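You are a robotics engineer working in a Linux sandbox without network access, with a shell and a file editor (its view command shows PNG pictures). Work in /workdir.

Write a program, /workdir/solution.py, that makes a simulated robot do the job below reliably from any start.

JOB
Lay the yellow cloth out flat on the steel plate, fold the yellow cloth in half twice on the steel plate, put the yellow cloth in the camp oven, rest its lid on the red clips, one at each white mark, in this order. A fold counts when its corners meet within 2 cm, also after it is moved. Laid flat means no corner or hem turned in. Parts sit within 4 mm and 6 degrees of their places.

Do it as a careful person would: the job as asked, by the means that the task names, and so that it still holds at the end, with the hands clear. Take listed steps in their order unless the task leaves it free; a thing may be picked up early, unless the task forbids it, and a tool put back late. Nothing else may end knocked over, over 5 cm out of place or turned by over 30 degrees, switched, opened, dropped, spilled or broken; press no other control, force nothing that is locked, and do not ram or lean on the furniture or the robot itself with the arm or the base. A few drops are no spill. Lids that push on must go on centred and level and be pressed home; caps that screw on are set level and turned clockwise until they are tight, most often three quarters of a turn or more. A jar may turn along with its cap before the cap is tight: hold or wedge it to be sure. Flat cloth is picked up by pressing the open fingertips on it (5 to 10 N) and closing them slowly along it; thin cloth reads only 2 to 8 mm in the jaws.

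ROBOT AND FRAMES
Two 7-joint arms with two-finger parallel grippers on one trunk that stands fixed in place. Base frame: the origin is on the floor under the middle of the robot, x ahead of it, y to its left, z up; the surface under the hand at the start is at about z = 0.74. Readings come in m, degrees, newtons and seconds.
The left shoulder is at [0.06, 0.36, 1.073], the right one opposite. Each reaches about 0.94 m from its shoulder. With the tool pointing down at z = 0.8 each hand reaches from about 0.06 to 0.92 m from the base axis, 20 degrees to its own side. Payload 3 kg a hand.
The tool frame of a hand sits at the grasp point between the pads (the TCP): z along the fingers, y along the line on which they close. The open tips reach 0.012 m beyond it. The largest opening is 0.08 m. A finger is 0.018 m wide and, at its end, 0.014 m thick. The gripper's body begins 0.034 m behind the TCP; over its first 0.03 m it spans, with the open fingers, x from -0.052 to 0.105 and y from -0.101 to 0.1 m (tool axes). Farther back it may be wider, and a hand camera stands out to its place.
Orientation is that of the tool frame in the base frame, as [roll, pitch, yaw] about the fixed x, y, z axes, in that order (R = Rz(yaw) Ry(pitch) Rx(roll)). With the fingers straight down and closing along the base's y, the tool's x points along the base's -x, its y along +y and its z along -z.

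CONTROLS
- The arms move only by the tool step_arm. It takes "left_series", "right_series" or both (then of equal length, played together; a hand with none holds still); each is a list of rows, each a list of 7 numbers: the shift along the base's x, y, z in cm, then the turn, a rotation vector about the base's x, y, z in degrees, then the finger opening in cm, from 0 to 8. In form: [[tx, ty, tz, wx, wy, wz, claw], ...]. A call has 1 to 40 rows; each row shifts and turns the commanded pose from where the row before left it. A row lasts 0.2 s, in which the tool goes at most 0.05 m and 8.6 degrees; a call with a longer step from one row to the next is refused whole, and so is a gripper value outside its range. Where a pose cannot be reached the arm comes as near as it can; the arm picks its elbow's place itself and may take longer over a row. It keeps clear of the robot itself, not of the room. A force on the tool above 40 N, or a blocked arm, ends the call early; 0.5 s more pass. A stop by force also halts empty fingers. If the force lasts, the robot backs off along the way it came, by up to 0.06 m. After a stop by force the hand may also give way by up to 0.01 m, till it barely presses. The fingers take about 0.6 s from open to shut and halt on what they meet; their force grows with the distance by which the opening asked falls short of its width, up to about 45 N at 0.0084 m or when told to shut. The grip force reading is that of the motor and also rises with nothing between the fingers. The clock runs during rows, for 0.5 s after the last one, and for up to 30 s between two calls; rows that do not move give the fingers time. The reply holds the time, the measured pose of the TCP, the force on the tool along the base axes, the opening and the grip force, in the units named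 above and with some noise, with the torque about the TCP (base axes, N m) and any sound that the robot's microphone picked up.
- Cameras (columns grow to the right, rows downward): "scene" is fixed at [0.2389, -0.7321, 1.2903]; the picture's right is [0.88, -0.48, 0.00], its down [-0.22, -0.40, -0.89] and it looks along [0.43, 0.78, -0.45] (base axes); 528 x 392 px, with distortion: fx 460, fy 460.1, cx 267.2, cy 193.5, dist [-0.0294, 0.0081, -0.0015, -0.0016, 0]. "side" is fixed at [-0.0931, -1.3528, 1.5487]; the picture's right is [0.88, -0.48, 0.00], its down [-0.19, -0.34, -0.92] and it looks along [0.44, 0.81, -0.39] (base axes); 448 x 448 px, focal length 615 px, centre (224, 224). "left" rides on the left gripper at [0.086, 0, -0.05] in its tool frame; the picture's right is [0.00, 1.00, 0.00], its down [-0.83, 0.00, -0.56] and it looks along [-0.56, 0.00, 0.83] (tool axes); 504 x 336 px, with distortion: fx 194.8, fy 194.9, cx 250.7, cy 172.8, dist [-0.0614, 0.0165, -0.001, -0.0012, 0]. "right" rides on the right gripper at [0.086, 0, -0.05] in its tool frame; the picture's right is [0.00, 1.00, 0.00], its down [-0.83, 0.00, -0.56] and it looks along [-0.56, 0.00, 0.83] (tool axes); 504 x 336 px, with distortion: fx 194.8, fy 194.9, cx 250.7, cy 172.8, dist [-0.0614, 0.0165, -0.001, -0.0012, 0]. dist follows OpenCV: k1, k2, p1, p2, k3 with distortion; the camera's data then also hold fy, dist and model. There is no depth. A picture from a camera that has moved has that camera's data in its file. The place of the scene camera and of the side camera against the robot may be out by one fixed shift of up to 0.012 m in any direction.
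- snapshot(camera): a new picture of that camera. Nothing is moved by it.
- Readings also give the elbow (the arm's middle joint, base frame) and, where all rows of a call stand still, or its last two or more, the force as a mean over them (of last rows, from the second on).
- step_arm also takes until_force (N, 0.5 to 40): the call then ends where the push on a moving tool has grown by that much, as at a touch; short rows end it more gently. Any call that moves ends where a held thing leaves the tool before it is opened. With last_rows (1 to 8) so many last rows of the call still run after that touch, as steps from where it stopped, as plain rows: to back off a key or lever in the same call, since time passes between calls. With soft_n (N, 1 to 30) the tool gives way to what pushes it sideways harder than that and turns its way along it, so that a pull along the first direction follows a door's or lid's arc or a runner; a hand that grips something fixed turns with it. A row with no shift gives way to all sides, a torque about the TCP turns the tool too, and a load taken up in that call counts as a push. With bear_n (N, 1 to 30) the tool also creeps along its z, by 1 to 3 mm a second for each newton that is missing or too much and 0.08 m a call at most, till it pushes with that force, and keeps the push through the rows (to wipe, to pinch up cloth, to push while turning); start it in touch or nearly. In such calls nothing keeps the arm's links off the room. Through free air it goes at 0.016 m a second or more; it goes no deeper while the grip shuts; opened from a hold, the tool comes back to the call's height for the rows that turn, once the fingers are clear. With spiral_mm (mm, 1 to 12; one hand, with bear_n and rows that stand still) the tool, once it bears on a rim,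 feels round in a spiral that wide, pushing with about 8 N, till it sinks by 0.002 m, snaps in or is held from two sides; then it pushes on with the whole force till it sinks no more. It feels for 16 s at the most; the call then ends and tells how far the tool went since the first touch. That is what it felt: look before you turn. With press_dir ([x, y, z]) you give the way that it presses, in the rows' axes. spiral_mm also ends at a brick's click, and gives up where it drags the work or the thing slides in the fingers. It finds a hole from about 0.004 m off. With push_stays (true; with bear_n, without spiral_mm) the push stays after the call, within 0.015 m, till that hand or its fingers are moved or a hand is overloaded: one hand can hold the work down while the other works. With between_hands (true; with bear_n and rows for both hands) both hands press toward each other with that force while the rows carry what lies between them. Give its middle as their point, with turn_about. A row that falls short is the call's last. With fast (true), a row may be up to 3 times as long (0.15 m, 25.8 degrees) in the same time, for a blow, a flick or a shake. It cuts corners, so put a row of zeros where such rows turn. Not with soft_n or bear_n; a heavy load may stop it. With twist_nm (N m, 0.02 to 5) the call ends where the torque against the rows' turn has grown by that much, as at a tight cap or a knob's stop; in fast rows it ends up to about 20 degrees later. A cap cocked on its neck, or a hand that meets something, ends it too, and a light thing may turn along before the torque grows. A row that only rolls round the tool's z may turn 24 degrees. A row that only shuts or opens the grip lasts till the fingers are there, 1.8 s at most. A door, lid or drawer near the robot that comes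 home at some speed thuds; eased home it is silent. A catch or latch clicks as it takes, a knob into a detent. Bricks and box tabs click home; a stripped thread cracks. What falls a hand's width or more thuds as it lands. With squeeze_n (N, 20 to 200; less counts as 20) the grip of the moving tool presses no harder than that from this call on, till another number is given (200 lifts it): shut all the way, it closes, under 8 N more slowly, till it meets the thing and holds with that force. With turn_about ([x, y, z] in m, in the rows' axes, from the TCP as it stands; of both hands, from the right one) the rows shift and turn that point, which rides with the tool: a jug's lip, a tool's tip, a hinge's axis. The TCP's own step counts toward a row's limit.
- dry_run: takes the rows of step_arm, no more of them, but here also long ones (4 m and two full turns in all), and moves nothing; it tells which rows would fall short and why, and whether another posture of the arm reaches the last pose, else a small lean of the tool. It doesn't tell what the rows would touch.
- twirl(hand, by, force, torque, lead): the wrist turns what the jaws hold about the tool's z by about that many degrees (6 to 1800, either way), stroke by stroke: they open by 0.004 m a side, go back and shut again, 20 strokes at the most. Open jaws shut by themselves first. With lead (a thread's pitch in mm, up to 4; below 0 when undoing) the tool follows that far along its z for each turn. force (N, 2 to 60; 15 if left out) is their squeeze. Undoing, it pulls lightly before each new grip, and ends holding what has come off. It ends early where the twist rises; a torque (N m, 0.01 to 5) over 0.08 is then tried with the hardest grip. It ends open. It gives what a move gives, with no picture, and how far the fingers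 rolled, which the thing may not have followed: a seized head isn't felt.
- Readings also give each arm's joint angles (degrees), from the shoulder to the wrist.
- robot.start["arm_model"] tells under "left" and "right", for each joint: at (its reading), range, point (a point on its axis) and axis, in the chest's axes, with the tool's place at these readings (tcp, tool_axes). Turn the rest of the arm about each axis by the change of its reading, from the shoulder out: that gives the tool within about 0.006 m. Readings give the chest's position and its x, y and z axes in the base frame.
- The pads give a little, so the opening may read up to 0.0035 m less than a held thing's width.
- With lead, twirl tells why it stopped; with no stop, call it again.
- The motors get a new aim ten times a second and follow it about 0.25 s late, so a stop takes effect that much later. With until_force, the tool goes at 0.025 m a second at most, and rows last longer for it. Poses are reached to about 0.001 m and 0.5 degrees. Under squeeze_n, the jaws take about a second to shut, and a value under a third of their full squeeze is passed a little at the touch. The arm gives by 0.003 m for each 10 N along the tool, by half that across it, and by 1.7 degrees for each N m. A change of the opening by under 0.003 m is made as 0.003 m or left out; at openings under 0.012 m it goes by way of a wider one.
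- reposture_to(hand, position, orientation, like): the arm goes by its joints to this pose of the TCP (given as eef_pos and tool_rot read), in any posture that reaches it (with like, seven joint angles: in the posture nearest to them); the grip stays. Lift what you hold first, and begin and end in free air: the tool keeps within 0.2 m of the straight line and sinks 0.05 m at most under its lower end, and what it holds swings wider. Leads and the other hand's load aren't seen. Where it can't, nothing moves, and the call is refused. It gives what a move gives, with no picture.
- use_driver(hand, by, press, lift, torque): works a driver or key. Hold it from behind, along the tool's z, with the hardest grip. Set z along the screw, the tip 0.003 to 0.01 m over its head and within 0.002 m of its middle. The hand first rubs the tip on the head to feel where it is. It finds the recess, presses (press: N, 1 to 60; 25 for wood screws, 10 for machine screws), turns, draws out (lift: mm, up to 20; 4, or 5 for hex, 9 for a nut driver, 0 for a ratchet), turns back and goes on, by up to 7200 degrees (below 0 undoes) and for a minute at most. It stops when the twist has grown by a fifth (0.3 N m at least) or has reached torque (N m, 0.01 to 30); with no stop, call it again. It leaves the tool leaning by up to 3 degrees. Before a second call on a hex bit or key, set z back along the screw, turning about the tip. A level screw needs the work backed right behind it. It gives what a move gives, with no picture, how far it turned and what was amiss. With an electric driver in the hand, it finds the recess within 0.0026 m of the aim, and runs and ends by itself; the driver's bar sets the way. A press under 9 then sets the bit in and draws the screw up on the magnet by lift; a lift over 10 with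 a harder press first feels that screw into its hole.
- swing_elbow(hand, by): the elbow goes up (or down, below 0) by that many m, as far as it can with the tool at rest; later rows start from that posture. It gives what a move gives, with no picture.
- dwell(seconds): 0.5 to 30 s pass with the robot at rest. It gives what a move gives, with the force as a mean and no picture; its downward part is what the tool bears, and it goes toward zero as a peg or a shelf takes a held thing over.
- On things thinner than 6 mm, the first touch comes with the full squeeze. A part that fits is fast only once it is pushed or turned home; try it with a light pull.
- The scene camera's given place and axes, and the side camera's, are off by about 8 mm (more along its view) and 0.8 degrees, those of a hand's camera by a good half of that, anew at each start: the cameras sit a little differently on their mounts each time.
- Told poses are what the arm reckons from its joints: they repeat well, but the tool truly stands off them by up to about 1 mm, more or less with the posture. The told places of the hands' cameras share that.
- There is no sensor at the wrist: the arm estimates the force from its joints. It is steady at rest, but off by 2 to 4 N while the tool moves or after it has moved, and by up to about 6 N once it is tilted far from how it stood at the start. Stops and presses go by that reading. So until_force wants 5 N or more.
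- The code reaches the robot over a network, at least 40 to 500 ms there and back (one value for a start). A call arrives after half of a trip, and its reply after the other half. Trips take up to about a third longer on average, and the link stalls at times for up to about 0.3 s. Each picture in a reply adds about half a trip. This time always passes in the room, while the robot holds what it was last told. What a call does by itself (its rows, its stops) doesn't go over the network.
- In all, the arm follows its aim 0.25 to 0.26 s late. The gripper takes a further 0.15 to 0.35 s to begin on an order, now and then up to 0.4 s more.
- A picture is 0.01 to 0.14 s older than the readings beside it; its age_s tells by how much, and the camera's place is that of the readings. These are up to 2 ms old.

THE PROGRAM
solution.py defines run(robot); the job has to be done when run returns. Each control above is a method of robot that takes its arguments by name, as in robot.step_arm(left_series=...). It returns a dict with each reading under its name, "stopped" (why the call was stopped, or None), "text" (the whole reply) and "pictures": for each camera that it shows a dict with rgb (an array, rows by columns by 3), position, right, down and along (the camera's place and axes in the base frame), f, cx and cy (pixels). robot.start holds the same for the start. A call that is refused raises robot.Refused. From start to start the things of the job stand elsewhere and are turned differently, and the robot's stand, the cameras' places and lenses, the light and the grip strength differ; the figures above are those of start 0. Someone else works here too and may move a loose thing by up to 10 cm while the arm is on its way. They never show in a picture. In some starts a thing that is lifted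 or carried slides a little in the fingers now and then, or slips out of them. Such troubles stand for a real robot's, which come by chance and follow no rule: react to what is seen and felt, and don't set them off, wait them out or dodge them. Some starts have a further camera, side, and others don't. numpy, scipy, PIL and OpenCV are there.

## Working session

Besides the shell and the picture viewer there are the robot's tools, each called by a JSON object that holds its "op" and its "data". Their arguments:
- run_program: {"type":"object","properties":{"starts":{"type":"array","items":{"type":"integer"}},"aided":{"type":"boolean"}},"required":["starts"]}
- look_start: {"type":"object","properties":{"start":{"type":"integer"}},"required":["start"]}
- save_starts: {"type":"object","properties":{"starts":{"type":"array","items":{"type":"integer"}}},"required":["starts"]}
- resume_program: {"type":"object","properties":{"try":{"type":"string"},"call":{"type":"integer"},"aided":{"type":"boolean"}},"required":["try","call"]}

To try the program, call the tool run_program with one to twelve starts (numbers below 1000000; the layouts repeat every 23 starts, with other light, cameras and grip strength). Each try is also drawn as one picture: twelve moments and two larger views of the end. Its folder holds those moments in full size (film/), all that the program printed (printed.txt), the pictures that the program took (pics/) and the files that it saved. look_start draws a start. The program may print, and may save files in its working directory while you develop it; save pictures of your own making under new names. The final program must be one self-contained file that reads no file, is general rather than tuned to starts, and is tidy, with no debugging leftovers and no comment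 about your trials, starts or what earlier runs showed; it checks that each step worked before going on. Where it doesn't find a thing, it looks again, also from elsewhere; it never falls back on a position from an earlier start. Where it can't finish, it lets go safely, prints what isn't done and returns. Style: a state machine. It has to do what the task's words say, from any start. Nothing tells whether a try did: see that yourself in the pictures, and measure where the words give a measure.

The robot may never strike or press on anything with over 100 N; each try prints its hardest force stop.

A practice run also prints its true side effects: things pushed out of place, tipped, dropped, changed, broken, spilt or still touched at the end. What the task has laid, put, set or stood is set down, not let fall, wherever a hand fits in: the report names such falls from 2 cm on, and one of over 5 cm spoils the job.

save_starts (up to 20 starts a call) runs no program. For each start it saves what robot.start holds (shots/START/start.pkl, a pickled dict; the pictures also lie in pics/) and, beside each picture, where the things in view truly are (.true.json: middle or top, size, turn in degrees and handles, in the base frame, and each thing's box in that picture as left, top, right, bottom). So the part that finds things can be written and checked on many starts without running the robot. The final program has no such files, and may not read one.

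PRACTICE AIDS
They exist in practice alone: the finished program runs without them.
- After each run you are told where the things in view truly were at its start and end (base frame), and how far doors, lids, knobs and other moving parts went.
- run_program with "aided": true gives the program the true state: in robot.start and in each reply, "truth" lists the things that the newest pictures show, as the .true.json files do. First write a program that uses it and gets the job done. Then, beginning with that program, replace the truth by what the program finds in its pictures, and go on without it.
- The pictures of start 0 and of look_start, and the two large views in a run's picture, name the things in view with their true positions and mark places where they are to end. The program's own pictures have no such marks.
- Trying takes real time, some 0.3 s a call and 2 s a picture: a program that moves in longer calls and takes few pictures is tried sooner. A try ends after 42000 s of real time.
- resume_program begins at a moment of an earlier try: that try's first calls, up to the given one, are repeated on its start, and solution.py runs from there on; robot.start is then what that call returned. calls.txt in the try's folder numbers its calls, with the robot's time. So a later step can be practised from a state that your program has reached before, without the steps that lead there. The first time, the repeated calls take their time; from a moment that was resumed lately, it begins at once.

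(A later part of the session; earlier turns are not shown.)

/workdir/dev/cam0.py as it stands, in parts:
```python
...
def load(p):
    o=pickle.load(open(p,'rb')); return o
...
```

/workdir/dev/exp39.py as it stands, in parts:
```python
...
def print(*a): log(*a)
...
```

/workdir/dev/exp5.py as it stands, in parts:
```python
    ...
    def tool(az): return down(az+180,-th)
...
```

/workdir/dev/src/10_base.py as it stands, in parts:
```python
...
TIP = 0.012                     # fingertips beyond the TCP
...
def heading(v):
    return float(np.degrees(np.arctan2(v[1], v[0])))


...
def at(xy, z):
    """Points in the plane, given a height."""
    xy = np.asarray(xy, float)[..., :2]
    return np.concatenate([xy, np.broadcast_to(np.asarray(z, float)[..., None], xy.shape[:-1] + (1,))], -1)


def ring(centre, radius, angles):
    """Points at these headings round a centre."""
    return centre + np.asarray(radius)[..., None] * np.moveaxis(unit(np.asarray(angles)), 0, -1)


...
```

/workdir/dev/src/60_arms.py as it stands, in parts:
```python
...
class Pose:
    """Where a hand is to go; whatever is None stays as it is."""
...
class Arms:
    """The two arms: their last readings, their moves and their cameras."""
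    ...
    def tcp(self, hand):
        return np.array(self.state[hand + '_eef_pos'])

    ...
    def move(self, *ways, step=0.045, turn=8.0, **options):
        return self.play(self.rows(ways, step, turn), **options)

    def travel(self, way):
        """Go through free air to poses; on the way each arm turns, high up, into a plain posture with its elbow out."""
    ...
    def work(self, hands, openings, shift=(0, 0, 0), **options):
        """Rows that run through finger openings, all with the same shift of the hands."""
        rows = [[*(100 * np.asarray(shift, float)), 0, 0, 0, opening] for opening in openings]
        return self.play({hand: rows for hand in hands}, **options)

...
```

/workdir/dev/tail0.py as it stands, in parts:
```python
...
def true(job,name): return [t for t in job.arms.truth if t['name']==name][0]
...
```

```bash
cd /workdir/dev; cat src/70_laundry.py; cat tail0.py exp26.py exp42.py exp43.py; cat mk.sh out.sh
```

```text
# ---------------------------------------------------------------- handling the cloth

STRIP_HOME = (-0.113, 0.04)     # the place on the plate of the cloth folded once
STRIP_LANE = 0.015              # the v along which it is folded again
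STRIP_END = 0.0155              # how far its end is to stand out over the table's edge for that
NARROW = 0.15                   # closer together than this, both hands turn their cameras outward


class Laundry:
    """What the hands do to the cloth. Places are given in the plate's axes u and v."""

    def __init__(self, arms, plate):
        self.arms, self.plate = arms, plate
        self.obstacles = []     # centre and radius of what the right hand has to keep clear of
        self.outward = False    # whether the right hand's camera points away from the left hand
        self.felt_z = plate.z   # the plate's height as last felt through the cloth

    def spot(self, u, v, height):
        return at(self.plate.point(u, v), self.plate.z + height)

    def aside(self, hand):
        return Pose(self.spot(-0.2, -0.03 + 0.33 * SIDE[hand], 0.25))

    def pair(self, middle, spacing, yaw=0.0, pitch=0.0, roll=0.0, opening=None):
        """Both hands side by side across the heading yaw, their fingers closing along it; roll lowers the left one."""
        swing = tipped(yaw, pitch) @ tipped(yaw - 90, roll)
        across = swing @ at(unit(yaw + 90), 0) * spacing / 2
        if self.outward:
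            lean = np.interp(spacing, (CLOSEST, 0.105, NARROW), (20, 13, 10))
            right = tool(yaw + 90, np.interp(spacing, (0.13, NARROW), (20, 10)))
        else:
            lean = np.interp(spacing, (NARROW, 0.18), (15, 10))
            right = tool(yaw - 90, -lean)
        return {'left': Pose(middle + across, swing @ tool(yaw - 90, lean), opening),
                'right': Pose(middle - across, swing @ right, opening)}

    def see(self, around=None):
        """Look down on the cloth, by default on the plate."""
        around = self.plate.point(-0.02, 0.04) if around is None else around
        arm = around - [0.125, 0] - SHOULDER['left']
        place = SHOULDER['left'] + arm * np.clip(length(arm), 0.5, 0.78) / length(arm)
        self.arms.rise(HANDS, self.plate.z + 0.1)
        self.arms.move({'right': self.aside('right'), 'left': Pose(at(self.arms.tcp('left'), self.plate.z + 0.14))})
        self.arms.travel({'left': Pose(at(place, self.plate.z + 0.275), tool(-179, -34), 8)})
        self.arms.move({'left': Pose()}, {'left': Pose()})
        return Cloth(self.arms.look('left'), around, 0.28, self.plate)

    def approach(self, hand, pose):
        """Bring one hand to just over a pose, with the other one out of its way."""
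        other = HANDS[hand == 'left']
        self.arms.move({other: self.aside(other)})
        self.arms.travel({hand: Pose(at(pose.place, self.plate.z + 0.14), pose.axes, pose.opening)})
        self.arms.arrive({hand: Pose(at(pose.place, self.plate.z + 0.045), pose.axes)})

    def approach_pair(self, middle, spacing, yaw, opening):
        """Bring both hands to just over a pair of points; sharp angles are taken only low down, where the arms clear each other."""
        def way(height, spacing, yaw):
            return self.pair(at(middle, self.plate.z + height), spacing, yaw, opening=opening)

        mild = max(yaw, -45)
        start = way(0.22, spacing, mild)
        for hand, pose in start.items():
            pose.place = self.spot(-0.12, 0.02 + 0.17 * SIDE[hand], 0.22)
        self.arms.travel(start)
        self.arms.move(way(0.15, spacing + 0.04, mild), way(0.13, spacing, mild), way(0.11, spacing, yaw))
        self.arms.arrive(way(0.045, spacing, yaw))

    def press(self, hands, force):
        arms = self.arms
        high = {hand: Pose(at(arms.tcp(hand), self.plate.z + 0.018)) for hand in hands if arms.tcp(hand)[2] > self.plate.z + 0.02}
        if high:
            arms.move(high, step=0.02)
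        arms.work(hands, [arms.opening[hands[0]]] * 7, bear_n=force)

    def pinch(self, hands, drift=None, force=7):
        """Press open fingers on the cloth and close them; with drift, the finger on that side stays where it is."""
        arms, shift = self.arms, (0, 0, 0) if drift is None else at(drift * 0.0025, 0)
        self.press(hands, force)
        for _ in range(4):
            widest = 100 * max(arms.width(hand) for hand in hands)
            with suppress(Slipped):
                arms.work(hands, [*np.arange(widest - 0.5, 0.2, -0.5), 0], shift, bear_n=force)
                break
        arms.shut(hands, bear_n=force)
        self.check_hold(hands)

    def check_hold(self, hands):
        if not all(self.arms.holds(hand) for hand in hands):
            raise Slipped('the cloth is not in the fingers')

    def let_go(self, hands, shift):
        self.arms.work(hands, [1, 2, 3, 4, 5, 5], shift)

    def put_down(self):
        """Lower onto the plate whatever hangs from the hands, and open them."""
        arms, plate = self.arms, self.plate
        hands = [hand for hand in HANDS if arms.holds(hand)]
        if hands:
            middle = np.mean([arms.tcp(hand) for hand in hands], 0)
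            if middle[2] > plate.z + 0.04 or plate.local(middle)[0] < plate.brink + 0.02:
                v = 0.04 if 'left' in hands else -0.03
                path = (at(middle, max(middle[2], plate.z + 0.24)), self.spot(-0.15, v, 0.26), self.spot(-0.075, v, 0.06))
                with suppress(Trouble):
                    for hand in set(HANDS) - set(hands):
                        arms.move({hand: Pose(arms.tcp(hand) + 0.04 * UP, opening=4)}, {hand: self.aside(hand)})
                for point in path:
                    shift = point - np.mean([arms.tcp(hand) for hand in hands], 0)
                    with suppress(Trouble):
                        arms.move({hand: Pose(arms.tcp(hand) + shift) for hand in hands}, step=0.03)
        with suppress(Trouble):
            self.let_go(HANDS, (0, 0, 0.003))

    def slide(self, grip, goal, turn):
        """Press the left hand's open fingers on the cloth at grip, carry that point to goal and turn it."""
        start = min(-15, 45 - abs(turn) / 2) - turn / 2
        self.approach('left', Pose(grip, tool(start), 8))
        self.press(('left',), 6)
        goal = at(goal, self.arms.tcp('left')[2])
        self.felt_z = goal[2] - TIP - 0.001
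        self.arms.move({'left': Pose(goal, tool(start + np.clip(turn, -60, 60)))}, {'left': Pose(goal, tool(start + turn))},
                       step=0.008, turn=4, bear_n=6)

    def corner_heights(self, box):
        """How high each corner stands, from how its outline shifts between two views to either side of this one."""
        arms, middle, aside, tips = self.arms, self.arms.tcp('left'), 0.13, []
        for side in (1, -1):
            arms.move({'left': Pose(middle + at(side * aside * unit(self.plate.yaw + 90), 0))}, {'left': Pose()}, {'left': Pose()})
            view = arms.look('left')
            outline = Cloth(view, box.centre, 0.2, self.plate).outline
            tips.append([((outline - box.centre) @ box.diagonal(k)).max() for k in range(4)])
        return np.subtract(*tips) * (-1, -1, 1, 1) * (view.place[2] - self.plate.z) / (np.sqrt(2) * aside)

    def iron(self, corner, outward):
        """Brush a raised corner outward with the shut left fingers, just clear of the cloth, and press it down."""
        arms, arm = self.arms, corner - SHOULDER['left']
        yaw = heading(arm) + (90 if heading(arm) > -12 and length(arm) > 0.72 else -90)
        axes = tipped(heading(arm), np.interp(length(arm), (0.77, 0.85), (0, 18))) @ tool(yaw)

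        def tips(inside):
            return corner - inside * outward - TIP * axes[:2, 2]

        self.approach('left', Pose(tips(0.06), axes, 0))
        self.press(('left',), 4)
        clear = arms.tcp('left')[2] + 0.004
        arms.move({'left': Pose(at(arms.tcp('left'), clear))}, {'left': Pose(at(tips(0.014), clear))}, step=0.008)
        with suppress(Unreachable):
            arms.work(('left',), [0] * 5, bear_n=8)

    def hang_by_one(self, place, inward):
        """Pick the cloth up at one point and draw it onto the plate over the table's edge."""
        arms, edge, lane = self.arms, self.plate.brink, 0.065
        arm = place - SHOULDER['left']
        if length(arm) < PLUMB_REACH:
            yaw = -63 + wrap(heading(inward) + 90 + 63, 180)
            side = np.sign(unit(yaw - 90) @ inward)
            self.approach('left', Pose(place, tool(yaw), 4))
            self.pinch(('left',), inward)
        else:
            side = 1
            self.approach('left', Pose(place, tool(heading(arm), 30), 4))
            self.pinch(('left',))
        axes, v = tool(self.plate.yaw - 90 * side), self.plate.local(place)[1]
        arms.move({'left': Pose(at(arms.tcp('left'), self.plate.z + 0.16))},
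                  {'left': Pose(self.spot(edge + 0.06, 0.85 * v, 0.34))},
                  {'left': Pose(self.spot(edge + 0.06, 0.35 * v + 0.65 * lane, 0.34), axes)}, step=0.04)
        arms.work(('left',), [0] * 2)
        if arms.width('left') < 0.0015:
            raise Slipped('too little of the cloth is in the fingers')
        out = -0.08 if arms.width('left') < 0.0042 else 0.045     # a thick bunch may slip: it stays over the table
        arms.move(*[{'left': Pose(self.spot(edge + u, lane, height))}
                    for u, height in ((out, 0.33), (out, 0.26), (out + 0.03, 0.16), (out + 0.13, 0.1), (0.23, 0.05))],
                  {'left': Pose(self.spot(edge + 0.31, lane, 0.035), tipped(self.plate.yaw, 15) @ axes)}, step=0.035)
        self.let_go(('left',), (0, 0, 0.003))

    def turns_outward(self, grips):
        return grips.spacing < NARROW or wrap(grips.yaw - self.plate.yaw) < -8

    def can_take(self, grips, spare=0.0):
        """Whether both hands get at these grips on the plate, with so much to spare."""
        yaw, outward = wrap(grips.yaw - self.plate.yaw), self.turns_outward(grips)
        left, right = grips.points
        bulk = [right + (0.12 if outward else 0.04) * unit(grips.yaw - 90), right + 0.09 * unit(grips.yaw)]
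        room = all(length(point - centre) > radius + spare for point in bulk for centre, radius in self.obstacles)
        reach = all(length(point - SHOULDER[hand]) < PLUMB_REACH - 0.01 - spare for hand, point in zip(HANDS, grips.points))
        on_plate = all(u > 0.018 + spare - self.plate.half[0] and abs(v) < self.plate.half[1] - 0.018 - spare
                       for u, v in self.plate.local([left, right]))
        return room and reach and on_plate and -65 + 400 * spare < yaw < (5 if outward else 25) - 400 * spare

    def way_to_take(self, cloth, grips):
        """The least shift and turn of the cloth about its middle after which the grips can be taken; None if there is none."""
        def cost(move):
            return np.hypot(*move[:2]) + 0.0012 * abs(move[2])

        steps = np.arange(-0.12, 0.121, 0.015)
        for u, v, turn in sorted(product(steps, steps, range(-60, 61, 6)), key=cost):
            shift = self.plate.point(u, v) - self.plate.centre
            if self.can_take(grips.moved(cloth.centre, shift, turn), 0.014):
                return shift, turn
        return None

    def take_hem(self, grips):
        """Pinch a hem with both hands, lift it and pull it taut; returns the hands' spacing."""
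        arms = self.arms
        self.outward = self.turns_outward(grips)
        self.approach_pair(grips.middle, grips.spacing, grips.yaw, 4)
        self.pinch(HANDS, unit(grips.yaw))
        middle = (arms.tcp('left') + arms.tcp('right')) / 2
        spacing = grips.spacing + 0.002
        high = self.spot(-0.14, 0.04, 0.22)
        arms.move(self.pair(at(middle, self.plate.z + 0.08), spacing, grips.yaw), self.pair(high, spacing, self.plate.yaw), step=0.03)
        widest = CLOTH - np.maximum(grips.margins, 0.035).sum()
        if widest > spacing + 0.005:
            arms.move(self.pair(high, widest, self.plate.yaw), step=0.002, until_force=5)
            spacing = length(arms.tcp('left') - arms.tcp('right')) - 0.003
        self.check_hold(HANDS)
        return spacing

    def lane(self, overhang, spacing):
        """The v along which to carry a hem, so that the cloth lands on the plate and the right hand has room."""
        return max(0.02 - overhang, spacing / 2 - (0.005 if self.outward else 0.09))

    def draw_over_edge(self, spacing, overhang):
        """Hang the cloth beyond the table's edge and draw it onto the plate; its far hem comes to lie nearest."""
        def way(u, height, pitch=0, roll=0, yaw=0):
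            return self.pair(self.spot(self.plate.brink + u, v, height), spacing, self.plate.yaw + yaw, pitch, roll)

        v, roll = self.lane(overhang, spacing), np.clip(200 * overhang, -15, 15)
        self.arms.move(way(0.05, 0.28, 0, roll), way(-0.05, 0.29, 0, roll), way(-0.06, 0.18, 0, roll), step=0.04)
        self.check_hold(HANDS)
        self.arms.move(way(0.01, 0.13, 0, roll), way(0.14, 0.08, 5, roll / 2), way(0.21, 0.05, 15, 0, -4),
                       way(0.25, 0.034, 25, 0, -8), step=0.03)
        self.let_go(HANDS, (0, 0, 0.002))

    def lay_out(self, spacing, overhang):
        """Lift the cloth by its hem over the far side of the plate and lay it down toward the robot."""
        def way(u, height, pitch=0):
            return self.pair(self.spot(u, v, height), spacing, self.plate.yaw, pitch)

        arms, v = self.arms, self.lane(overhang, spacing)
        arms.move(way(-0.04, 0.25, 15), way(0.04, 0.275, 35), way(0.085, 0.27, 45), step=0.04)
        arms.move(way(0.1, 0.26, 50), step=0.007)
        arms.work(HANDS, [0] * 3)
        self.check_hold(HANDS)
        arms.move(way(0.095, 0.245, 50), way(0.035, 0.21, 35), step=0.02)
        arms.move(way(-0.045, 0.13, 15), way(-0.115, 0.06), way(-0.142, 0.04), way(-0.145, 0.019), step=0.03)
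        arms.work(HANDS, [0] * 2, bear_n=3)
        arms.work(HANDS, np.arange(0.7, 4.8, 0.5), at(-0.0027 * unit(self.plate.yaw), 0), bear_n=3)

    def fold_square(self, box):
        """Lift the flat cloth by the line that halves it, and draw the two hanging halves onto the plate over the table's edge."""
        def way(u, height, pitch=0):
            return self.pair(self.spot(u, STRIP_HOME[1], height), spacing, self.plate.yaw, pitch)

        arms, spacing, middle = self.arms, 0.2, box.centre - 0.0025 * unit(box.yaw)
        edge, crease = self.plate.brink, STRIP_HOME[0] + CLOTH / 4 - 0.0175
        self.outward = False
        self.approach_pair(middle, spacing, box.yaw, 3.5)
        self.pinch(HANDS)
        arms.move(self.pair(at(middle, self.plate.z + 0.11), spacing, box.yaw), way(STRIP_HOME[0], 0.17), step=0.02)
        self.check_hold(HANDS)
        arms.move(way(edge - 0.055, 0.165), way(edge - 0.055, 0.06), step=0.025)
        arms.move(way(edge + 0.03, 0.05), way(crease - 0.022, 0.04, 5), way(crease, 0.026, 5), step=0.02)
        arms.work(HANDS, [1, 2, 3, 3])
        arms.move(way(crease + 0.028, 0.028, 5), way(crease + 0.028, 0.05, 5), step=0.012)
< truncated lines 265-271 >
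...pening) for hand in HANDS}

    def take_end(self, overhang, v, turn):
        """Raise the end of the strip that stands out over the table's edge with the nearer fingers, and take it by its faces."""
        def way(u, height, pitch=26, opening=8):
            return self.end_pair(u, v - 0.002, height, pitch, opening, turn)

        arms, u = self.arms, min(0.006 - overhang, -0.005)
        start = way(0, 0, 0)
        for hand, pose in start.items():
            pose.place = self.spot(-0.12, 0.02 + 0.17 * SIDE[hand], 0.22)
        arms.travel(start)
        arms.move(way(0.05, 0.15, 0), way(0, 0.08, 10), way(-0.03, 0.03), way(-0.03, -0.026), step=0.025, turn=5)
        arms.arrive(way(u, -0.026), step=0.008)
        arms.move(way(u, 0.011), way(u, 0.011), step=0.003)
        with suppress(Slipped):
            arms.move(way(u, 0.012, opening=0), step=0.002)
        arms.shut(HANDS)
        PIC(self, 'pinch')
        if not all(0.0019 < arms.width(hand) < 0.0031 for hand in HANDS):
            arms.move(way(u, 0.012, opening=3), way(-0.03, 0.012, opening=4), way(-0.02, 0.07, 10, 4), step=0.005)
            raise Trouble('the fingers do not hold just the two layers')

    def free_end(self, v):
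        """How far from the table's edge the free end of the held strip lies, and the v of its middle."""
        ends, sides = [], []
        for hand in HANDS:
            cloth = Cloth(self.arms.look(hand), self.plate.point(self.plate.brink + 0.08, v), 0.11, self.plate, self.plate.z + 0.001)
            ahead, aside = ((self.plate.local(cloth.outline) - (self.plate.brink, v)) * (1, SIDE[hand])).T
            own = (0.015 < aside) & (aside < 0.05)
            ends.append(np.median(ahead[own & (ahead < ahead[own].min() + 0.01)]) + BLUR)
            sides.append(SIDE[hand] * np.median(aside[(aside > 0.03) & (np.abs(ahead - ends[-1] - 0.025) < 0.012)]))
        LOGEND(self, v, ends, sides)
        return np.mean(ends), v + np.mean(sides)

    def fold_strip(self, v):
        """Hang the strip from its held end, draw its free end onto the plate, and lay the held end back on that."""
        def way(u, height, pitch=0, opening=0):
            return self.end_pair(u, v - 0.002, height, pitch, opening)

        arms = self.arms
        arms.move(way(0.01, 0.07, 20), way(0.03, 0.16, 10), way(0.02, 0.27, 5), step=0.02, turn=5)
        self.check_hold(HANDS)
        arms.move(way(-0.055, 0.28), way(-0.055, 0.2), way(0.02, 0.15), way(0.1, 0.135), way(0.207, 0.135),
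                  way(0.175, 0.128, 8), way(0.14, 0.105, 16), way(0.14, 0.105, 16), step=0.02, turn=5)
        self.check_hold(HANDS)
        end, v = self.free_end(v)
        arms.move(way(end + 0.06, 0.06, 24), step=0.012)
        arms.arrive(way(end + 0.015, 0.016, 26), step=0.008)
        PIC(self, 'placed')
        arms.move(*[way(end + u, 0.016, 26, opening) for u, opening in ((0.012, 1), (0.006, 2), (-0.004, 3))], step=0.002)
        arms.move(way(end - 0.01, 0.06, 15, 3), step=0.012)

    def push_back(self, crease, v, goal):
        """Push the folded cloth toward the robot by its crease, from the u crease to the u goal."""
        arms = self.arms
        self.approach('left', Pose(self.plate.point(crease + 0.025, v), tool(self.plate.yaw), 7))
        self.press(('left',), 3)
        arms.move({'left': Pose(at(self.plate.point(goal + 0.007, v), arms.tcp('left')[2]))}, step=0.008, bear_n=3)
        clear = arms.tcp('left') + 0.004 * UP
        arms.move({'left': Pose(clear)}, *[{'left': Pose(clear + at(0.012 * unit(self.plate.yaw), rise))} for rise in (0, 0.05)])

    def take_overhang(self, v):
        """Take all layers by their faces where they stand out over the table's edge, and lift the cloth."""
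        def tips(u, height, tilt, opening=None):
            axes = tipped(self.plate.yaw, tilt) @ tool(self.plate.yaw + 90)
            return {'right': Pose(self.spot(self.plate.brink + u, v, height) - TIP * axes[:, 2], axes, opening)}

        arms = self.arms
        arms.move({'left': self.aside('left')})
        arms.travel(tips(0.02, 0.15, 0, 7))
        arms.move(tips(-0.02, 0.07, 50), tips(-0.035, 0.003, 50), step=0.03)
        arms.arrive(tips(0.012, 0.001, 50), step=0.012)
        with suppress(Slipped):
            arms.move(tips(-0.003, 0.005, 50, 0), step=0.002)
        arms.shut(('right',))
        if arms.width('right') < 0.002:
            raise Slipped('not all layers of the cloth are in the fingers')
        arms.move(tips(0.02, 0.065, 38), tips(0.06, 0.13, 15), tips(0.09, 0.18, 0), step=0.015, turn=5)
        self.check_hold(('right',))

    def lay_in(self, oven):
        """Draw the hanging cloth over the rim and onto the oven's floor."""
        arms, across = self.arms, heading(oven.centre - SHOULDER['right']) - 78

        def way(ahead, height):
            return {'right': Pose(at(oven.centre + ahead * unit(across), self.plate.z + RIM_TOP + height), tool(across + 270))}

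        arms.move(way(-0.19, 0.1), way(-0.18, 0.075), step=0.015, turn=5)
        self.check_hold(('right',))
        arms.move(way(-0.11, 0.05), way(-0.04, 0.003), way(-0.005, -0.02), way(0.033, -0.026), step=0.012)
        arms.work(('right',), [1, 2, 3, 4, 4])
        arms.rise(('right',), self.plate.z + RIM_TOP + 0.1)


VAR = dict(re=1)

# ---- dev
import pickle, os, traceback
LOG=open('log.txt','w')
import builtins
def log(*a): builtins.print(*a,file=LOG,flush=True)
def f3(v): return '('+' '.join('%.0f'%(x*1000) for x in v)+')'
def tcloth(truth):
    c=[t for t in truth or [] if t['name']=='yellow cloth']
    return (''.join(f3(p) for p in c[0]['own_corners'])+' %s %s'%(c[0]['lies_open'],c[0]['top_z'])) if c else ''
N=[0]; TAG=['']
def _look(self,hand):
    o=self.robot.snapshot(camera=hand); N[0]+=1
    pickle.dump(dict(pictures=o['pictures'],state={k:v for k,v in self.state.items() if k!='pictures'},truth=o.get('truth',[]),mount=self.mounts[hand],tag=TAG[0],plate=vars(PL[0]) if PL else None),open('v%03d.pkl'%N[0],'wb'))
    self.truth=o.get('truth',[])
    log('look',N[0],TAG[0],hand,self.state['t'],tcloth(o.get('truth')))
    v=View(o['pictures'][hand],self.tcp(hand),self.axes(hand),self.width(hand),self.mounts[hand],self.table[hand]); self.table[hand]=v.table; return v
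Arms.look=_look
PL=[]
_li=Laundry.__init__
def _linit(self,arms,plate,*a): _li(self,arms,plate,*a); PL[:]=[plate]; log('plate',plate)
Laundry.__init__=_linit
_play=Arms.play
def _p(self,series,**o):
    try: return _play(self,series,**o)
    finally:
        s=self.state; log(' ',s['t'],*[h[0]+f3(s[h+'_eef_pos'])+' q%.0f/%.0f/%.0f y%.0f w%.1f F'%(*np.array(s[h+'_joint angles'])[[2,4,5]],attitude(h,self.axes(h))[2],1000*s[h+'_grip_width'])+f3(np.array(s[h+'_force'])/1000) for h in series],o or '',s['stopped'] or '',*[l for l in s['text'].split('\n') if 'reach' in l or 'sound' in l.lower()])
Arms.play=_p
def variant(robot):
    import re
    m=re.search(r'start(\d+)',os.getcwd()); log(os.getcwd())
    return int(m.group(1)) if m else int(abs(robot.start['right_eef_pos'][0])*1e4+abs(robot.start['left_eef_pos'][1])*1e4)
def restore(robot,path):
    job=Job(robot); import glob
    for f in sorted(glob.glob('/workdir/runs/%s/v*.pkl'%path)):
        o=pickle.load(open(f,'rb'))
        if o['plate']: job.plate=Plate(**o['plate']); job.arms.mounts[list(o['pictures'])[0]]=o['mount']
    if 'left_eef_pos' not in robot.start: job.arms.state=robot.dwell(seconds=0.5)
    job.laundry=Laundry(job.arms,job.plate); return job
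def scene(robot,name):
    cv2.imwrite(name+'.png',robot.snapshot(camera='scene')['pictures']['scene']['rgb'][:,:,::-1])
def handpic(robot,h,name):
    cv2.imwrite(name+'.png',robot.snapshot(camera=h)['pictures'][h]['rgb'][:,:,::-1])
def pop():
    ls=open('/workdir/dev/queue.txt').read().split('\n'); open('/workdir/dev/queue.txt','w').write('\n'.join(ls[1:])); log('VAR',ls[0]); return eval(ls[0])
def true(job,name): return [t for t in job.arms.truth if t['name']==name][0]
def errs(job,n):
    try: T=np.array(true(job,'yellow cloth')['own_corners'])
    except IndexError: return '?'
    D=np.sort(np.linalg.norm(T[:,None]-T[None],axis=2),1)
    return '[%s]'%' '.join('%.0f'%(1000*d) for d in (np.unique(D[:,1]) if n==1 else [D.max()]))

OUT=[]
def LOGRIM(*a): log('rim',*[x if isinstance(x,str) else round(float(x),4) for x in a])
def LOGCLIP(F,c):
    t=min([t for t in F.arms.truth if t['name']=='rim clip'] or [None],key=lambda t:t and length(t['centre'][:2]-c.place))
    if t: log('clip',np.round(1000*(c.place-t['centre'][:2]),1),'%.1f'%wrap(c.yaw-t['yaw'],180),np.round(1000*c.size,1))
def LOGMARK(F,p,m):
    for o in [t for t in F.arms.truth if t['name']=='camp oven']:
        c=np.array(o['centre'][:2]); m=o['yaw']+72*round((m-o['yaw'])/72); d=p-ring(c,RIM,m); log('mark %.0f r%.1f t%.1f'%(wrap(m),1000*d@unit(m),1000*d@unit(m+90)))
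def clipstate(job):
    o=true(job,'camp oven'); out=[]
    for t in job.arms.truth:
        if t['name']=='rim clip' and t['centre'][2]>0.775:
            d=np.array(t['centre'][:2])-o['centre'][:2]; a=wrap(heading(d)-o['yaw'],72)
            out.append([1000*(length(d)-RIM),1000*RIM*np.radians(a),1000*t['centre'][2]-827,wrap(t['yaw']-90-heading(d),180)])
    return '%d clips r%.0f t%.0f z%.0f a%.0f'%(len(out),*np.abs(out).max(0))
def LOGFAIL(state): log(traceback.format_exc()); OUT.append('!'+state.__name__)
def stackrel(job):
    try: Q=corners(job)
    except IndexError: return ''
    Q=Q[np.argsort(Q[:,2])]; return ''.join(f3(q[:2]) for q in (Q-Q[0])[1:]) if TAG[0]=='inspect' else ''
def LOGBOX(job):
    b=job.box; log(b); a=job.cloth.area/CLOTH**2
    if job.done>=2 and a<0.35: OUT.append('%s%s%s:%.0f+%.0f'%('OV' if TAG[0]=='check_stowed' else 'F2',errs(job,2),VAR.pop('w',''),*1000*b.size)+stackrel(job))
    elif job.done>=1 and a<0.6: OUT.append('F1'+errs(job,1)+VAR.pop('w',''))
    else: OUT.append('%.2f'%a)
def LOGLID(job,lid,seat):
    try: t=true(job,'camp oven lid'); o=true(job,'camp oven'); OUT.append('lid'+f3(np.subtract(t['centre'],o['centre']))+'%.0f/%.0f'%(wrap(t['yaw']-o['yaw'],180),t['tilt']))
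    except IndexError: OUT.append('lid'+f3(lid.centre-seat.centre))
def LOGEARS(job,h,g):
    try:
        T=np.array(true(job,'yellow cloth')['own_corners']); b=job.box
        T=np.array([T[np.argmin(np.linalg.norm(T[:,:2]-b.corner(k),axis=1))]-at(b.corner(k),0.741) for k in range(4)])
        log('ears',f3(h),'gaps',f3(g),'true z',f3(T[:,2]),'d',f3(np.linalg.norm(T,axis=1))); OUT.append('E'+f3(np.linalg.norm(T,axis=1)))
    except IndexError: OUT.append('E?')
NP=[0]
def PIC(L,tag):
    a=L.arms
    if tag=='pinch': VAR['w']='%.1f/%.1f'%tuple(1000*a.width(h) for h in HANDS); log('STEP pinch',VAR['w'])
    elif tag=='placed': Q=loc(L,0); log('PLACED',f3(np.r_[L.plate.local(a.tcp('left'))-[L.plate.brink,0],a.tcp('left')[2]-0.741]),*[f3(q) for q in Q]); OUT.append('tab%.0f,%.0f'%tuple(1000*((np.sort(Q[:,2])[2:]-0.016)/0.9)))
    elif VAR.get('pic'):
        log('STEP',tag,tcloth(a.robot.snapshot(camera='scene').get('truth')))
def loc(L,v): 
    L.arms.truth=L.arms.robot.snapshot(camera='scene').get('truth',[]) if VAR.get('aid',1) else []
    T=[t for t in L.arms.truth if t['name']=='yellow cloth']
    return np.array([np.r_[L.plate.local(q)-[L.plate.brink,v],q[2]-0.741] for q in sorted(T[0]['own_corners'])]) if T else np.zeros((4,3))
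def LOGSTRIP(job):
    o,v,t=job.strip; Q=loc(job.laundry,v); log('STRIP %.1f %.0f %.1f'%(1000*o,1000*v,t),*[f3(q) for q in Q]); OUT.append('ov%.0f'%(1000*o)+f3(Q[0,::2])+f3(Q[1,::2]))
def LOGEND(L,v,ends,sides):
    Q=loc(L,v); log('END',f3(ends),f3(sides),*[f3(q) for q in Q]); OUT.append('e%.0f/%.0f,%.0f'%(1000*np.mean(ends),*1000*Q[:2,0]))
def corners(job): return np.array(true(job,'yellow cloth')['own_corners'])
_print=print
def print(*a): log(*a); OUT.append('') if 0 else None
def run(robot):
    k=variant(robot); job=Job(robot)
    try: job.run()
    except Exception: log(traceback.format_exc()); OUT.append('CRASH')
    log('OUT',*OUT); _print('done',job.done)
def run(robot):
    V=pop(); job=restore(robot,V['run']); job.fitter=Fitter(job.arms,job.plate); job.done=V.get('done',1); VAR.update(V)
    job.oven_start=V.get('drawn'); state=getattr(job,V.get('state','inspect'))
    if V.get('oven'): job.see_oven()
    try:
        for _ in range(V.get('n',20)):
            job.visits[state.__name__]+=1; TAG[0]=state.__name__
            try: state=state()
            except Trouble as t: LOGFAIL(state); print(t); state=job.recovery(state)
            if not state or state.__name__ in V.get('stop',('reopen','draw_oven')): break
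    except Exception: log(traceback.format_exc()); OUT.append('CRASH')
    print(*OUT)
def run(robot):
    V=pop(); job=restore(robot,V['run']); L=job.laundry; P=job.plate; arms=job.arms; job.fitter=Fitter(arms,P); pics=[]
    def rep(t,pic=True):
        o=robot.snapshot(camera='scene'); arms.truth=o['truth']; Q=corners(job); c=o['pictures']['scene']
        q=(arms.tcp('right')-[0,0,0.05]-c['position'])@np.array([c['right'],c['down'],c['along']]).T; x,y=(q[:2]/q[2]*c['f']+[c['cx'],c['cy']]).astype(int)
        if pic: pics.append(cv2.resize(np.pad(c['rgb'],((80,80),(80,80),(0,0)))[y+15:y+145,x+15:x+145,::-1],None,fx=1.7,fy=1.7,interpolation=cv2.INTER_CUBIC))
        print(t+errs(job,2),end=' ')
    try:
        box=Cloth(arms.look('left'),P.point(-0.02,0.04),0.28,P).box(); o=[t for t in robot.snapshot(camera='scene')['truth'] if t['name']=='camp oven'][0]; oven=Oven(np.array(o['centre'][:2]),0)
        turn=V.get('turn',0); v=0.015; half=0.099 if turn else 0.07
        L.slide(box.centre,P.point(P.brink-V['ov']+half,v),P.yaw+turn-box.yaw); L.arms.rise(('left',),0.85)
        rep('off',0); print(*[f3(np.r_[P.local(q)-[P.brink,v],q[2]-0.741]) for q in corners(job)],end=' ')
        L.take_overhang(v+V.get('dv',0)); rep('w%.1f'%(1000*arms.width('right')))
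        across=heading(oven.centre-SHOULDER['right'])-78
        for w in V['way']:
            arms.move({'right':Pose(at(oven.centre+w[0]/1000*unit(across)+V.get('dv',0)*unit(across-90),P.z+RIM_TOP+w[1]/1000),tool(across+270))},step=0.012,turn=5); rep('')
        arms.work(('right',),[1,2,3,4,4]); arms.rise(('right',),P.z+RIM_TOP+0.1)
        view=job.fitter.look_down('right',oven.centre,P.z+RIM_TOP+0.2); rep('end',0); t=true(job,'yellow cloth'); print(t['lies_open'],t['top_z'],f3(np.array([unit(across),unit(across+90)])@(t['centre'][:2]-oven.centre)))
        pics.append(cv2.resize(robot.snapshot(camera='right')['pictures']['right']['rgb'][40:300,120:380,::-1],pics[0].shape[:2]))
        cv2.imwrite('strip.png',np.hstack(pics))
    except Exception as e: log(traceback.format_exc()); print('EXC',repr(e))
#!/bin/bash
cd /workdir/dev; cat src/*.py "$@" > ../solution.py; python3 -m py_compile ../solution.py && rm -rf ../__pycache__
#!/bin/bash
grep -H '^OUT' /workdir/runs/$1_start*/log.txt | sed 's/.*_start//; s/\/log.txt:OUT//; s/E([^)]*)/E/g' | sort -n | cut -c1-${2:-600}
```

```bash
cd /workdir/dev; sed -n 262,274p src/70_laundry.py; cat slips.py; for s in 205 206 210; do echo == $s; ls ../runs/134_start$s | grep -v '^v' | tr '\n' ' '; grep -n -A1 -E 'left the tool|not in the fingers' ../runs/134_start$s/log.txt | cut -c1-220 | tail -12; done
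```

```text
        arms.move(way(edge + 0.03, 0.05), way(crease - 0.022, 0.04, 5), way(crease, 0.026, 5), step=0.02)
        arms.work(HANDS, [1, 2, 3, 3])
        arms.move(way(crease + 0.028, 0.028, 5), way(crease + 0.028, 0.05, 5), step=0.012)

    def end_pair(self, u, v, height, pitch, opening=0, turn=0):
        """Both hands at the strip's end, given by the tips of their nearer fingers; u counts from the table's edge."""
        yaw = self.plate.yaw + turn
        swing, across = tipped(yaw, pitch), at(0.053 * unit(yaw + 90), 0)
        middle = at(self.plate.point(self.plate.brink + u, v), self.felt_z + height) + swing @ at(opening / 200 * unit(yaw), TIP)
        return {hand: Pose(middle + SIDE[hand] * across, swing @ tool(yaw - 90 * SIDE[hand], 15), opening) for hand in HANDS}

    def take_end(self, overhang, v, turn):
        """Raise the end of the strip that stands out over the table's edge with the nearer fingers, and take it by its faces."""
import re,glob,sys,numpy as np
tot={}
for f in sorted(glob.glob('/workdir/runs/*/log.txt')):
    if int(f.split('/')[3][:3])<int(sys.argv[1]): continue
    hold={}
    for l in open(f):
        m=re.match(r'  (\d+\.\d) ',l)
        if not m: continue
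        t=float(m.group(1))
        for h,p,w in re.findall(r'([lr])\(([-\d ]+)\) q\S+ y\S+ w(\S+)',l):
            p=np.array(p.split(),float); w=float(w); kind='clip' if 17<w<19.6 and h=='r' and p[1]<-50 else 'lid' if 9<w<13.5 and p[0]>600 and p[2]>770 else None
            H=hold.get(h)
            if H and (kind==H['k']): H['d']+=np.linalg.norm(p-H['p']); H['p']=p; H['w'].append(w); H['t1']=t; continue
            if H:
                lost='left the tool' in l and w<8
                if H['d']>40: T=tot.setdefault((f.split('/')[3],H['k']),[0,0,0]); T[0]+=1; T[1]+=H['d']; T[2]+=lost
                if lost: print(f.split('/')[3],H['k'],'held %.0fs'%(t-H['t']),'%.0fmm'%(H['d']+np.linalg.norm(p-H['p'])),'at',p,'w',H['w'][0],H['w'][-1])
                hold[h]=None
            if kind: hold[h]=dict(k=kind,t=t,t1=t,d=0,p=p,w=[w])
for k in ('clip','lid'):
    V=[v for (r,kk),v in tot.items() if kk==k]; print(k,len(V),'runs',np.sum(V,0).round())
== 205
calls.txt film film.png log.txt pics printed.txt solution.py 351:  676.0 r(883 -156 866) q44/-35/35 y222 w0.0 F(-4 0 0)  stopped in row 4 (right hand): the held thing left the tool; the commanded pose is now the measured one
352-Traceback (most recent call last):
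== 206
calls.txt film film.png log.txt pics printed.txt solution.py 328:  571.2 r(704 -276 980) q67/-72/32 y180 w0.0 F(1 1 -2)  stopped in row 4 (right hand): the held thing left the tool; the commanded pose is now the measured one
329-  572.2 r(740 -265 990) q64/-70/36 y180 w80.0 F(-0 -1 1)  
== 210
calls.txt film film.png log.txt pics printed.txt solution.py 578-
579:take_clip: the clip is not in the fingers
580-  899.6 r(590 -235 879) q60/-99/25 y181 w0.0 F(3 -1 -4)  
--
609:    raise Slipped('the clip is not in the fingers')
610:<run_path>.Slipped: the clip is not in the fingers
611-
612:take_clip: the clip is not in the fingers
613-  927.4 r(590 -236 880) q60/-100/23 y183 w0.0 F(1 -3 -2)  
--
636:  964.4 r(692 -193 990) q70/-75/38 y180 w0.0 F(1 -2 -2)  stopped in row 2 (right hand): the held thing left the tool; the commanded pose is now the measured one
637-  965.7 r(740 -266 989) q66/-72/37 y180 w80.0 F(1 -1 -2)  
```

```bash
cd /workdir/dev; cat > clipt.py <<'E'
import pickle,glob,sys,numpy as np
for s in sys.argv[1:]:
    print('==',s); last=None
    for f in sorted(glob.glob('/workdir/runs/%s/v*.pkl'%s)):
        o=pickle.load(open(f,'rb'))
        if o['tag'] not in('check_clips','take_clip','set_clip'): continue
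        for t in o['truth']:
            if t['name']=='rim clip' and 0.7 <t['centre'][2]<0.81 and (t['tilt']>10 or abs(t['centre'][2]-0.760)>0.004):
                k=(np.round(t['centre'],3).tolist(),t['yaw'],t['tilt'],t['size'])
                if k!=last: print(f[-8:],o['tag'],o['state']['t'],k)
                last=k
E
python3 clipt.py 134_start205 134_start206 134_start210 | cut -c1-170 | awk '!s[$4$5$6]++' | head -40; python3 - <<'E'
import pickle
o=pickle.load(open('/workdir/shots/0/start.pkl','rb')) 
import json
for t in json.load(open('/workdir/shots/0/pics/000_scene.true.json')) if 0 else []: print(t)
E
ls /workdir/shots/0 /workdir/shots/0/pics; cat /workdir/shots/0/pics/000_scene.true.json | tr -d ' \n' | cut -c1-2500
```

```text
== 134_start205
v042.pkl check_clips 686.9 ([0.859, -0.145, 0.776], -77.0, 90, [0.02, 0.013, 0.02])
v047.pkl set_clip 739.9 ([0.86, -0.145, 0.776], -74.0, 90, [0.02, 0.013, 0.02])
v041.pkl check_clips 572.2 ([0.722, -0.276, 0.776], -75.0, 0, [0.02, 0.013, 0.02])
v042.pkl check_clips 774.5 ([0.899, -0.183, 0.772], 6.0, 90, [0.02, 0.013, 0.02])
v046.pkl check_clips 819.1 ([0.902, -0.205, 0.776], -17.0, 180, [0.02, 0.013, 0.02])
v046.pkl check_clips 819.1 ([0.899, -0.182, 0.772], 6.0, 90, [0.02, 0.013, 0.02])
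v061.pkl check_clips 965.7 ([0.686, -0.184, 0.772], -104.0, 90, [0.02, 0.013, 0.02])
v075.pkl check_clips 1104.6 ([0.687, -0.199, 0.772], -101.0, 90, [0.02, 0.013, 0.02])
v075.pkl check_clips 1104.6 ([0.903, -0.205, 0.776], -13.0, 180, [0.02, 0.013, 0.02])
v075.pkl check_clips 1104.6 ([0.897, -0.184, 0.772], 10.0, 90, [0.02, 0.013, 0.02])
v078.pkl check_clips 1140.8 ([0.903, -0.206, 0.776], -13.0, 180, [0.02, 0.013, 0.02])
v081.pkl check_clips 1179.2 ([0.683, -0.226, 0.772], -98.0, 90, [0.02, 0.013, 0.02])
v081.pkl check_clips 1179.2 ([0.9, -0.217, 0.776], -7.0, 180, [0.02, 0.013, 0.02])
v081.pkl check_clips 1179.2 ([0.892, -0.197, 0.772], 17.0, 90, [0.02, 0.013, 0.02])
/workdir/shots/0:
pics
start.pkl

/workdir/shots/0/pics:
000_left.json
000_left.png
000_left.true.json
000_right.json
000_right.png
000_right.true.json
000_scene.json
000_scene.png
000_scene.true.json
000_side.json
000_side.png
000_side.true.json
{"time_s":0.0,"things":[{"name":"yellowcloth","centre":[0.676,0.537,0.759],"corners":[[0.727,0.469,0.748],[0.74,0.556,0.769],[0.602,0.611,0.741],[0.601,0.477,0.753]],"top_z":0.793,"own_corners":[[0.672,0.545,0.741],[0.682,0.451,0.746],[0.697,0.455,0.763],[0.602,0.611,0.741]],"lies_open":0.29,"box":[170,133,226,164]},{"name":"steelplate","top":[0.765,0.085,0.74],"size":[0.37,0.37],"yaw":-90.0},{"name":"oven","top":[0.825,-0.208,0.766],"size":[0.189,0.189],"yaw":-99.0},{"name":"campoven","centre":[0.825,-0.208,0.786],"size":[0.26,0.292,0.092],"yaw":-99.0,"tilt":0,"foot_top_z":[0.74,0.832],"box":[333,193,485,297]},{"name":"rimclip","centre":[0.591,-0.112,0.76],"size":[0.02,0.013,0.02],"yaw":-87.0,"tilt":0,"foot_top_z":[0.75,0.77],"box":[272,257,284,272]},{"name":"rimclip","centre":[0.594,-0.166,0.76],"size":[0.02,0.013,0.02],"yaw":-87.0,"tilt":0,"foot_top_z":[0.75,0.77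],"box":[288,271,300,288]},{"name":"rimclip","centre":[0.597,-0.22,0.76],"size":[0.02,0.013,0.02],"yaw":-87.0,"tilt":0,"foot_top_z":[0.75,0.77],"box":[304,287,318,305]},{"name":"rimclip","centre":[0.6,-0.274,0.76],"size":[0.02,0.013,0.02],"yaw":-87.0,"tilt":0,"foot_top_z":[0.75,0.77],"box":[323,305,337,323]},{"name":"rimclip","centre":[0.603,-0.328,0.76],"size":[0.02,0.013,0.02],"yaw":-87.0,"tilt":0,"foot_top_z":[0.75,0.77],"box":[345,325,360,345]},{"name":"campovenlid","centre":[0.945,0.444,0.766],"size":[0.272,0.272,0.052],"yaw":-88.0,"tilt":0,"foot_top_z":[0.74,0.792],"handles":[[0.945,0.444,0.784]],"box":[246,126,333,162]},{"name":"clipboard","centre":[0.597,-0.22,0.752],"size":[0.26,0.044,0.025],"yaw":-87.0,"tilt":0,"foot_top_z":[0.74,0.765],"box":[262,263,371,358]}]}
```

```bash
cd /workdir/dev; python3 - <<'E'
import pickle,cv2,numpy as np
ims=[]
for s,n in (('134_start205',42),('134_start206',41),('134_start210',46),('134_start210',61)):
    o=pickle.load(open('/workdir/runs/%s/v%03d.pkl'%(s,n),'rb')); p=o['pictures']['right']
    ov=[t for t in o['truth'] if t['name']=='camp oven'][0]
    print(s,n,ov['centre'],[(round(1000*np.hypot(*(np.array(t['centre'][:2])-ov['centre'][:2]))),t['tilt']) for t in o['truth'] if t['name']=='rim clip' and 0.765<t['centre'][2]<0.8])
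    ims.append(p['rgb'][:,60:444,::-1])
cv2.imwrite('/tmp/c.png',np.vstack([np.hstack(ims[:2]),np.hstack(ims[2:])]))
E
```

```text
134_start205 42 [0.793, -0.235, 0.786] [(112, 90)]
134_start206 41 [0.81, -0.28, 0.786] [(88, 0)]
134_start210 46 [0.797, -0.193, 0.786] [(106, 180), (103, 90)]
134_start210 61 [0.797, -0.193, 0.786] [(111, 90), (106, 180), (103, 90)]
```

View /tmp/c.png

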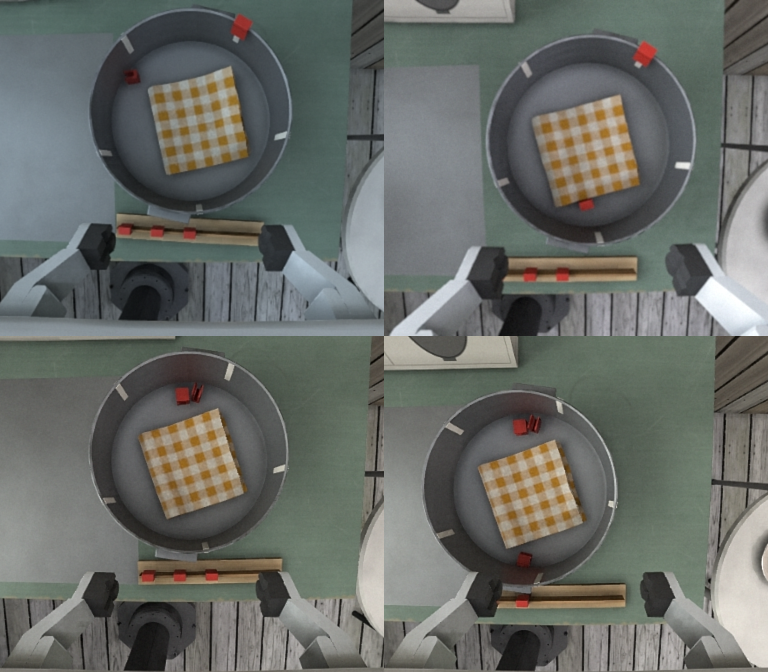

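```bash
cd /workdir/dev; cat > exp44.py <<'E'
def run(robot):
    arms=Arms(robot); ims=[]
    o=[t for t in robot.start['truth'] if t['name']=='camp oven'][0]; c=np.array(o['centre'][:2]); print(o['centre'])
    cam=robot.start['pictures']['scene']; hd=heading(np.array([0.62,-0.2])-cam['position'][:2])
    arms.move({'left':Pose(np.array([0.5,0.45,1.0]))})
    for yaw,op in ((hd,8),(hd,3),(hd+90,3),(hd+180,3)):
        arms.travel({'right':Pose(np.array([0.62,-0.2,1.0]),tool(yaw),op)}); arms.work(('right',),[op]*3)
        p=robot.snapshot(camera='scene')['pictures']['scene']; pickle.dump(dict(p=p,tcp=arms.tcp('right'),axes=arms.axes('right')),open('h%d.pkl'%len(ims),'wb')); ims.append(0)
    a=180+20   # probe on the far/left side first
    for ang,leans in ((20,(0,15,30,45,-15)),):
        for lean in leans:
            axes=tool(ang+180,-lean); out=[]
            def tips(r,z): return {'right':Pose(at(ring(c,r,ang),z)-TIP*axes[:,2],axes,3.2)}
            try:
                arms.travel(tips(0.06,0.86))
                for r in (0.05,0.075,0.09,0.105):
                    arms.move(tips(r,0.835),step=0.02)
                    hit=arms.move(tips(r,0.774),step=0.005,until_force=7)
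                    out.append('%d:%.0f%s'%(1000*r,1000*(arms.tcp('right')+TIP*arms.axes('right')[:,2])[2],'*' if hit else ''))
                    arms.move(tips(r,0.835),step=0.02)
            except Trouble as t: out.append(str(t))
            print(ang,lean,*out)
E
./mk.sh tail0.py exp44.py
```

```text
(no output)
```

{"op": "run_program", "data": {"starts": [0], "aided": true}}

```text
start 0: the program ran to its end; ended at 109 s after 70 calls; force stops 0; side effects: none; picture: runs/138_start0/film.png
truly, at the start (base frame, m): yellow cloth middle [0.676, 0.537, 0.759], its own corners [[0.672, 0.545, 0.741], [0.682, 0.451, 0.746], [0.697, 0.455, 0.763], [0.602, 0.611, 0.741]], 29% lying open; steel plate top [0.765, 0.085, 0.74], turned -90.0 degrees; oven top [0.825, -0.208, 0.766], turned -99.0 degrees; camp oven middle [0.825, -0.208, 0.786], turned -99.0 degrees; rim clip middle [0.591, -0.112, 0.76], turned -87.0 degrees; rim clip middle [0.594, -0.166, 0.76], turned -87.0 degrees; rim clip middle [0.597, -0.22, 0.76], turned -87.0 degrees; rim clip middle [0.6, -0.274, 0.76], turned -87.0 degrees; rim clip middle [0.603, -0.328, 0.76], turned -87.0 degrees; camp oven lid middle [0.945, 0.444, 0.766], turned -88.0 degrees; clip board middle [0.597, -0.22, 0.752], turned -87.0 degrees
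truly, at the end (base frame, m): yellow cloth middle [0.676, 0.537, 0.759], its own corners [[0.672, 0.545, 0.741], [0.682, 0.451, 0.746], [0.697, 0.455, 0.763], [0.602, 0.611, 0.741]], 29% lying open; steel plate top [0.765, 0.085, 0.74], turned -90.0 degrees; oven top [0.832, -0.21, 0.766], turned -103.0 degrees; camp oven middle [0.832, -0.21, 0.786], turned -103.0 degrees; rim clip middle [0.591, -0.112, 0.76], turned -87.0 degrees; rim clip middle [0.594, -0.166, 0.76], turned -87.0 degrees; rim clip middle [0.597, -0.22, 0.76], turned -87.0 degrees; rim clip middle [0.6, -0.274, 0.76], turned -87.0 degrees; rim clip middle [0.603, -0.328, 0.76], turned -87.0 degrees; camp oven lid middle [0.945, 0.444, 0.766], turned -88.0 degrees; clip board middle [0.597, -0.22, 0.752], turned -87.0 degrees; care kit board middle [0.965, -0.355, 0.594], turned -90.0 degrees; camp oven leaflet middle [1.131, 0.02, 0.873], turned -90.0 degrees
[0.825, -0.208, 0.786]
20 0 a pose is out of reach
20 15 50:774 75:774 a pose is out of reach
20 30 50:774 75:774 90:773 105:791*
20 45 50:775 75:800* 90:797* 105:793*
20 -15 a pose is out of reach
```

```bash
cd /workdir/dev; python3 - <<'E'
import pickle,cv2,numpy as np
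ims=[]
for k in range(4):
    o=pickle.load(open('/workdir/runs/138_start0/h%d.pkl'%k,'rb')); c=o['p']
    R=np.array([c['right'],c['down'],c['along']])
    def pr(P):
        q=(P-c['position'])@R.T; return q[...,:2]/q[...,2:]*c['f']+[c['cx'],c['cy']]
    x,y=pr(o['tcp']+[0,0,0.06]).astype(int); S=2.4
    im=cv2.resize(np.pad(c['rgb'],((100,100),(100,100),(0,0)))[y+15:y+175,x+10:x+190,::-1],None,fx=S,fy=S,interpolation=cv2.INTER_CUBIC)
    ax=1 if k<2 else 0
    for a in np.arange(-0.1,0.101,0.025):
        for z in np.arange(-0.138,0.013,0.025):
            v=np.zeros(3); v[ax]=a; v[2]=z
            u=(pr(o['tcp']+o['axes']@v)-[x-90,y-85])*S; cv2.circle(im,tuple(u.astype(int)),1,(0,0,255),-1)
    ims.append(im)
cv2.imwrite('/tmp/c.png',np.vstack([np.hstack(ims[:2]),np.hstack(ims[2:])]))
E
```

```text
(no output)
```

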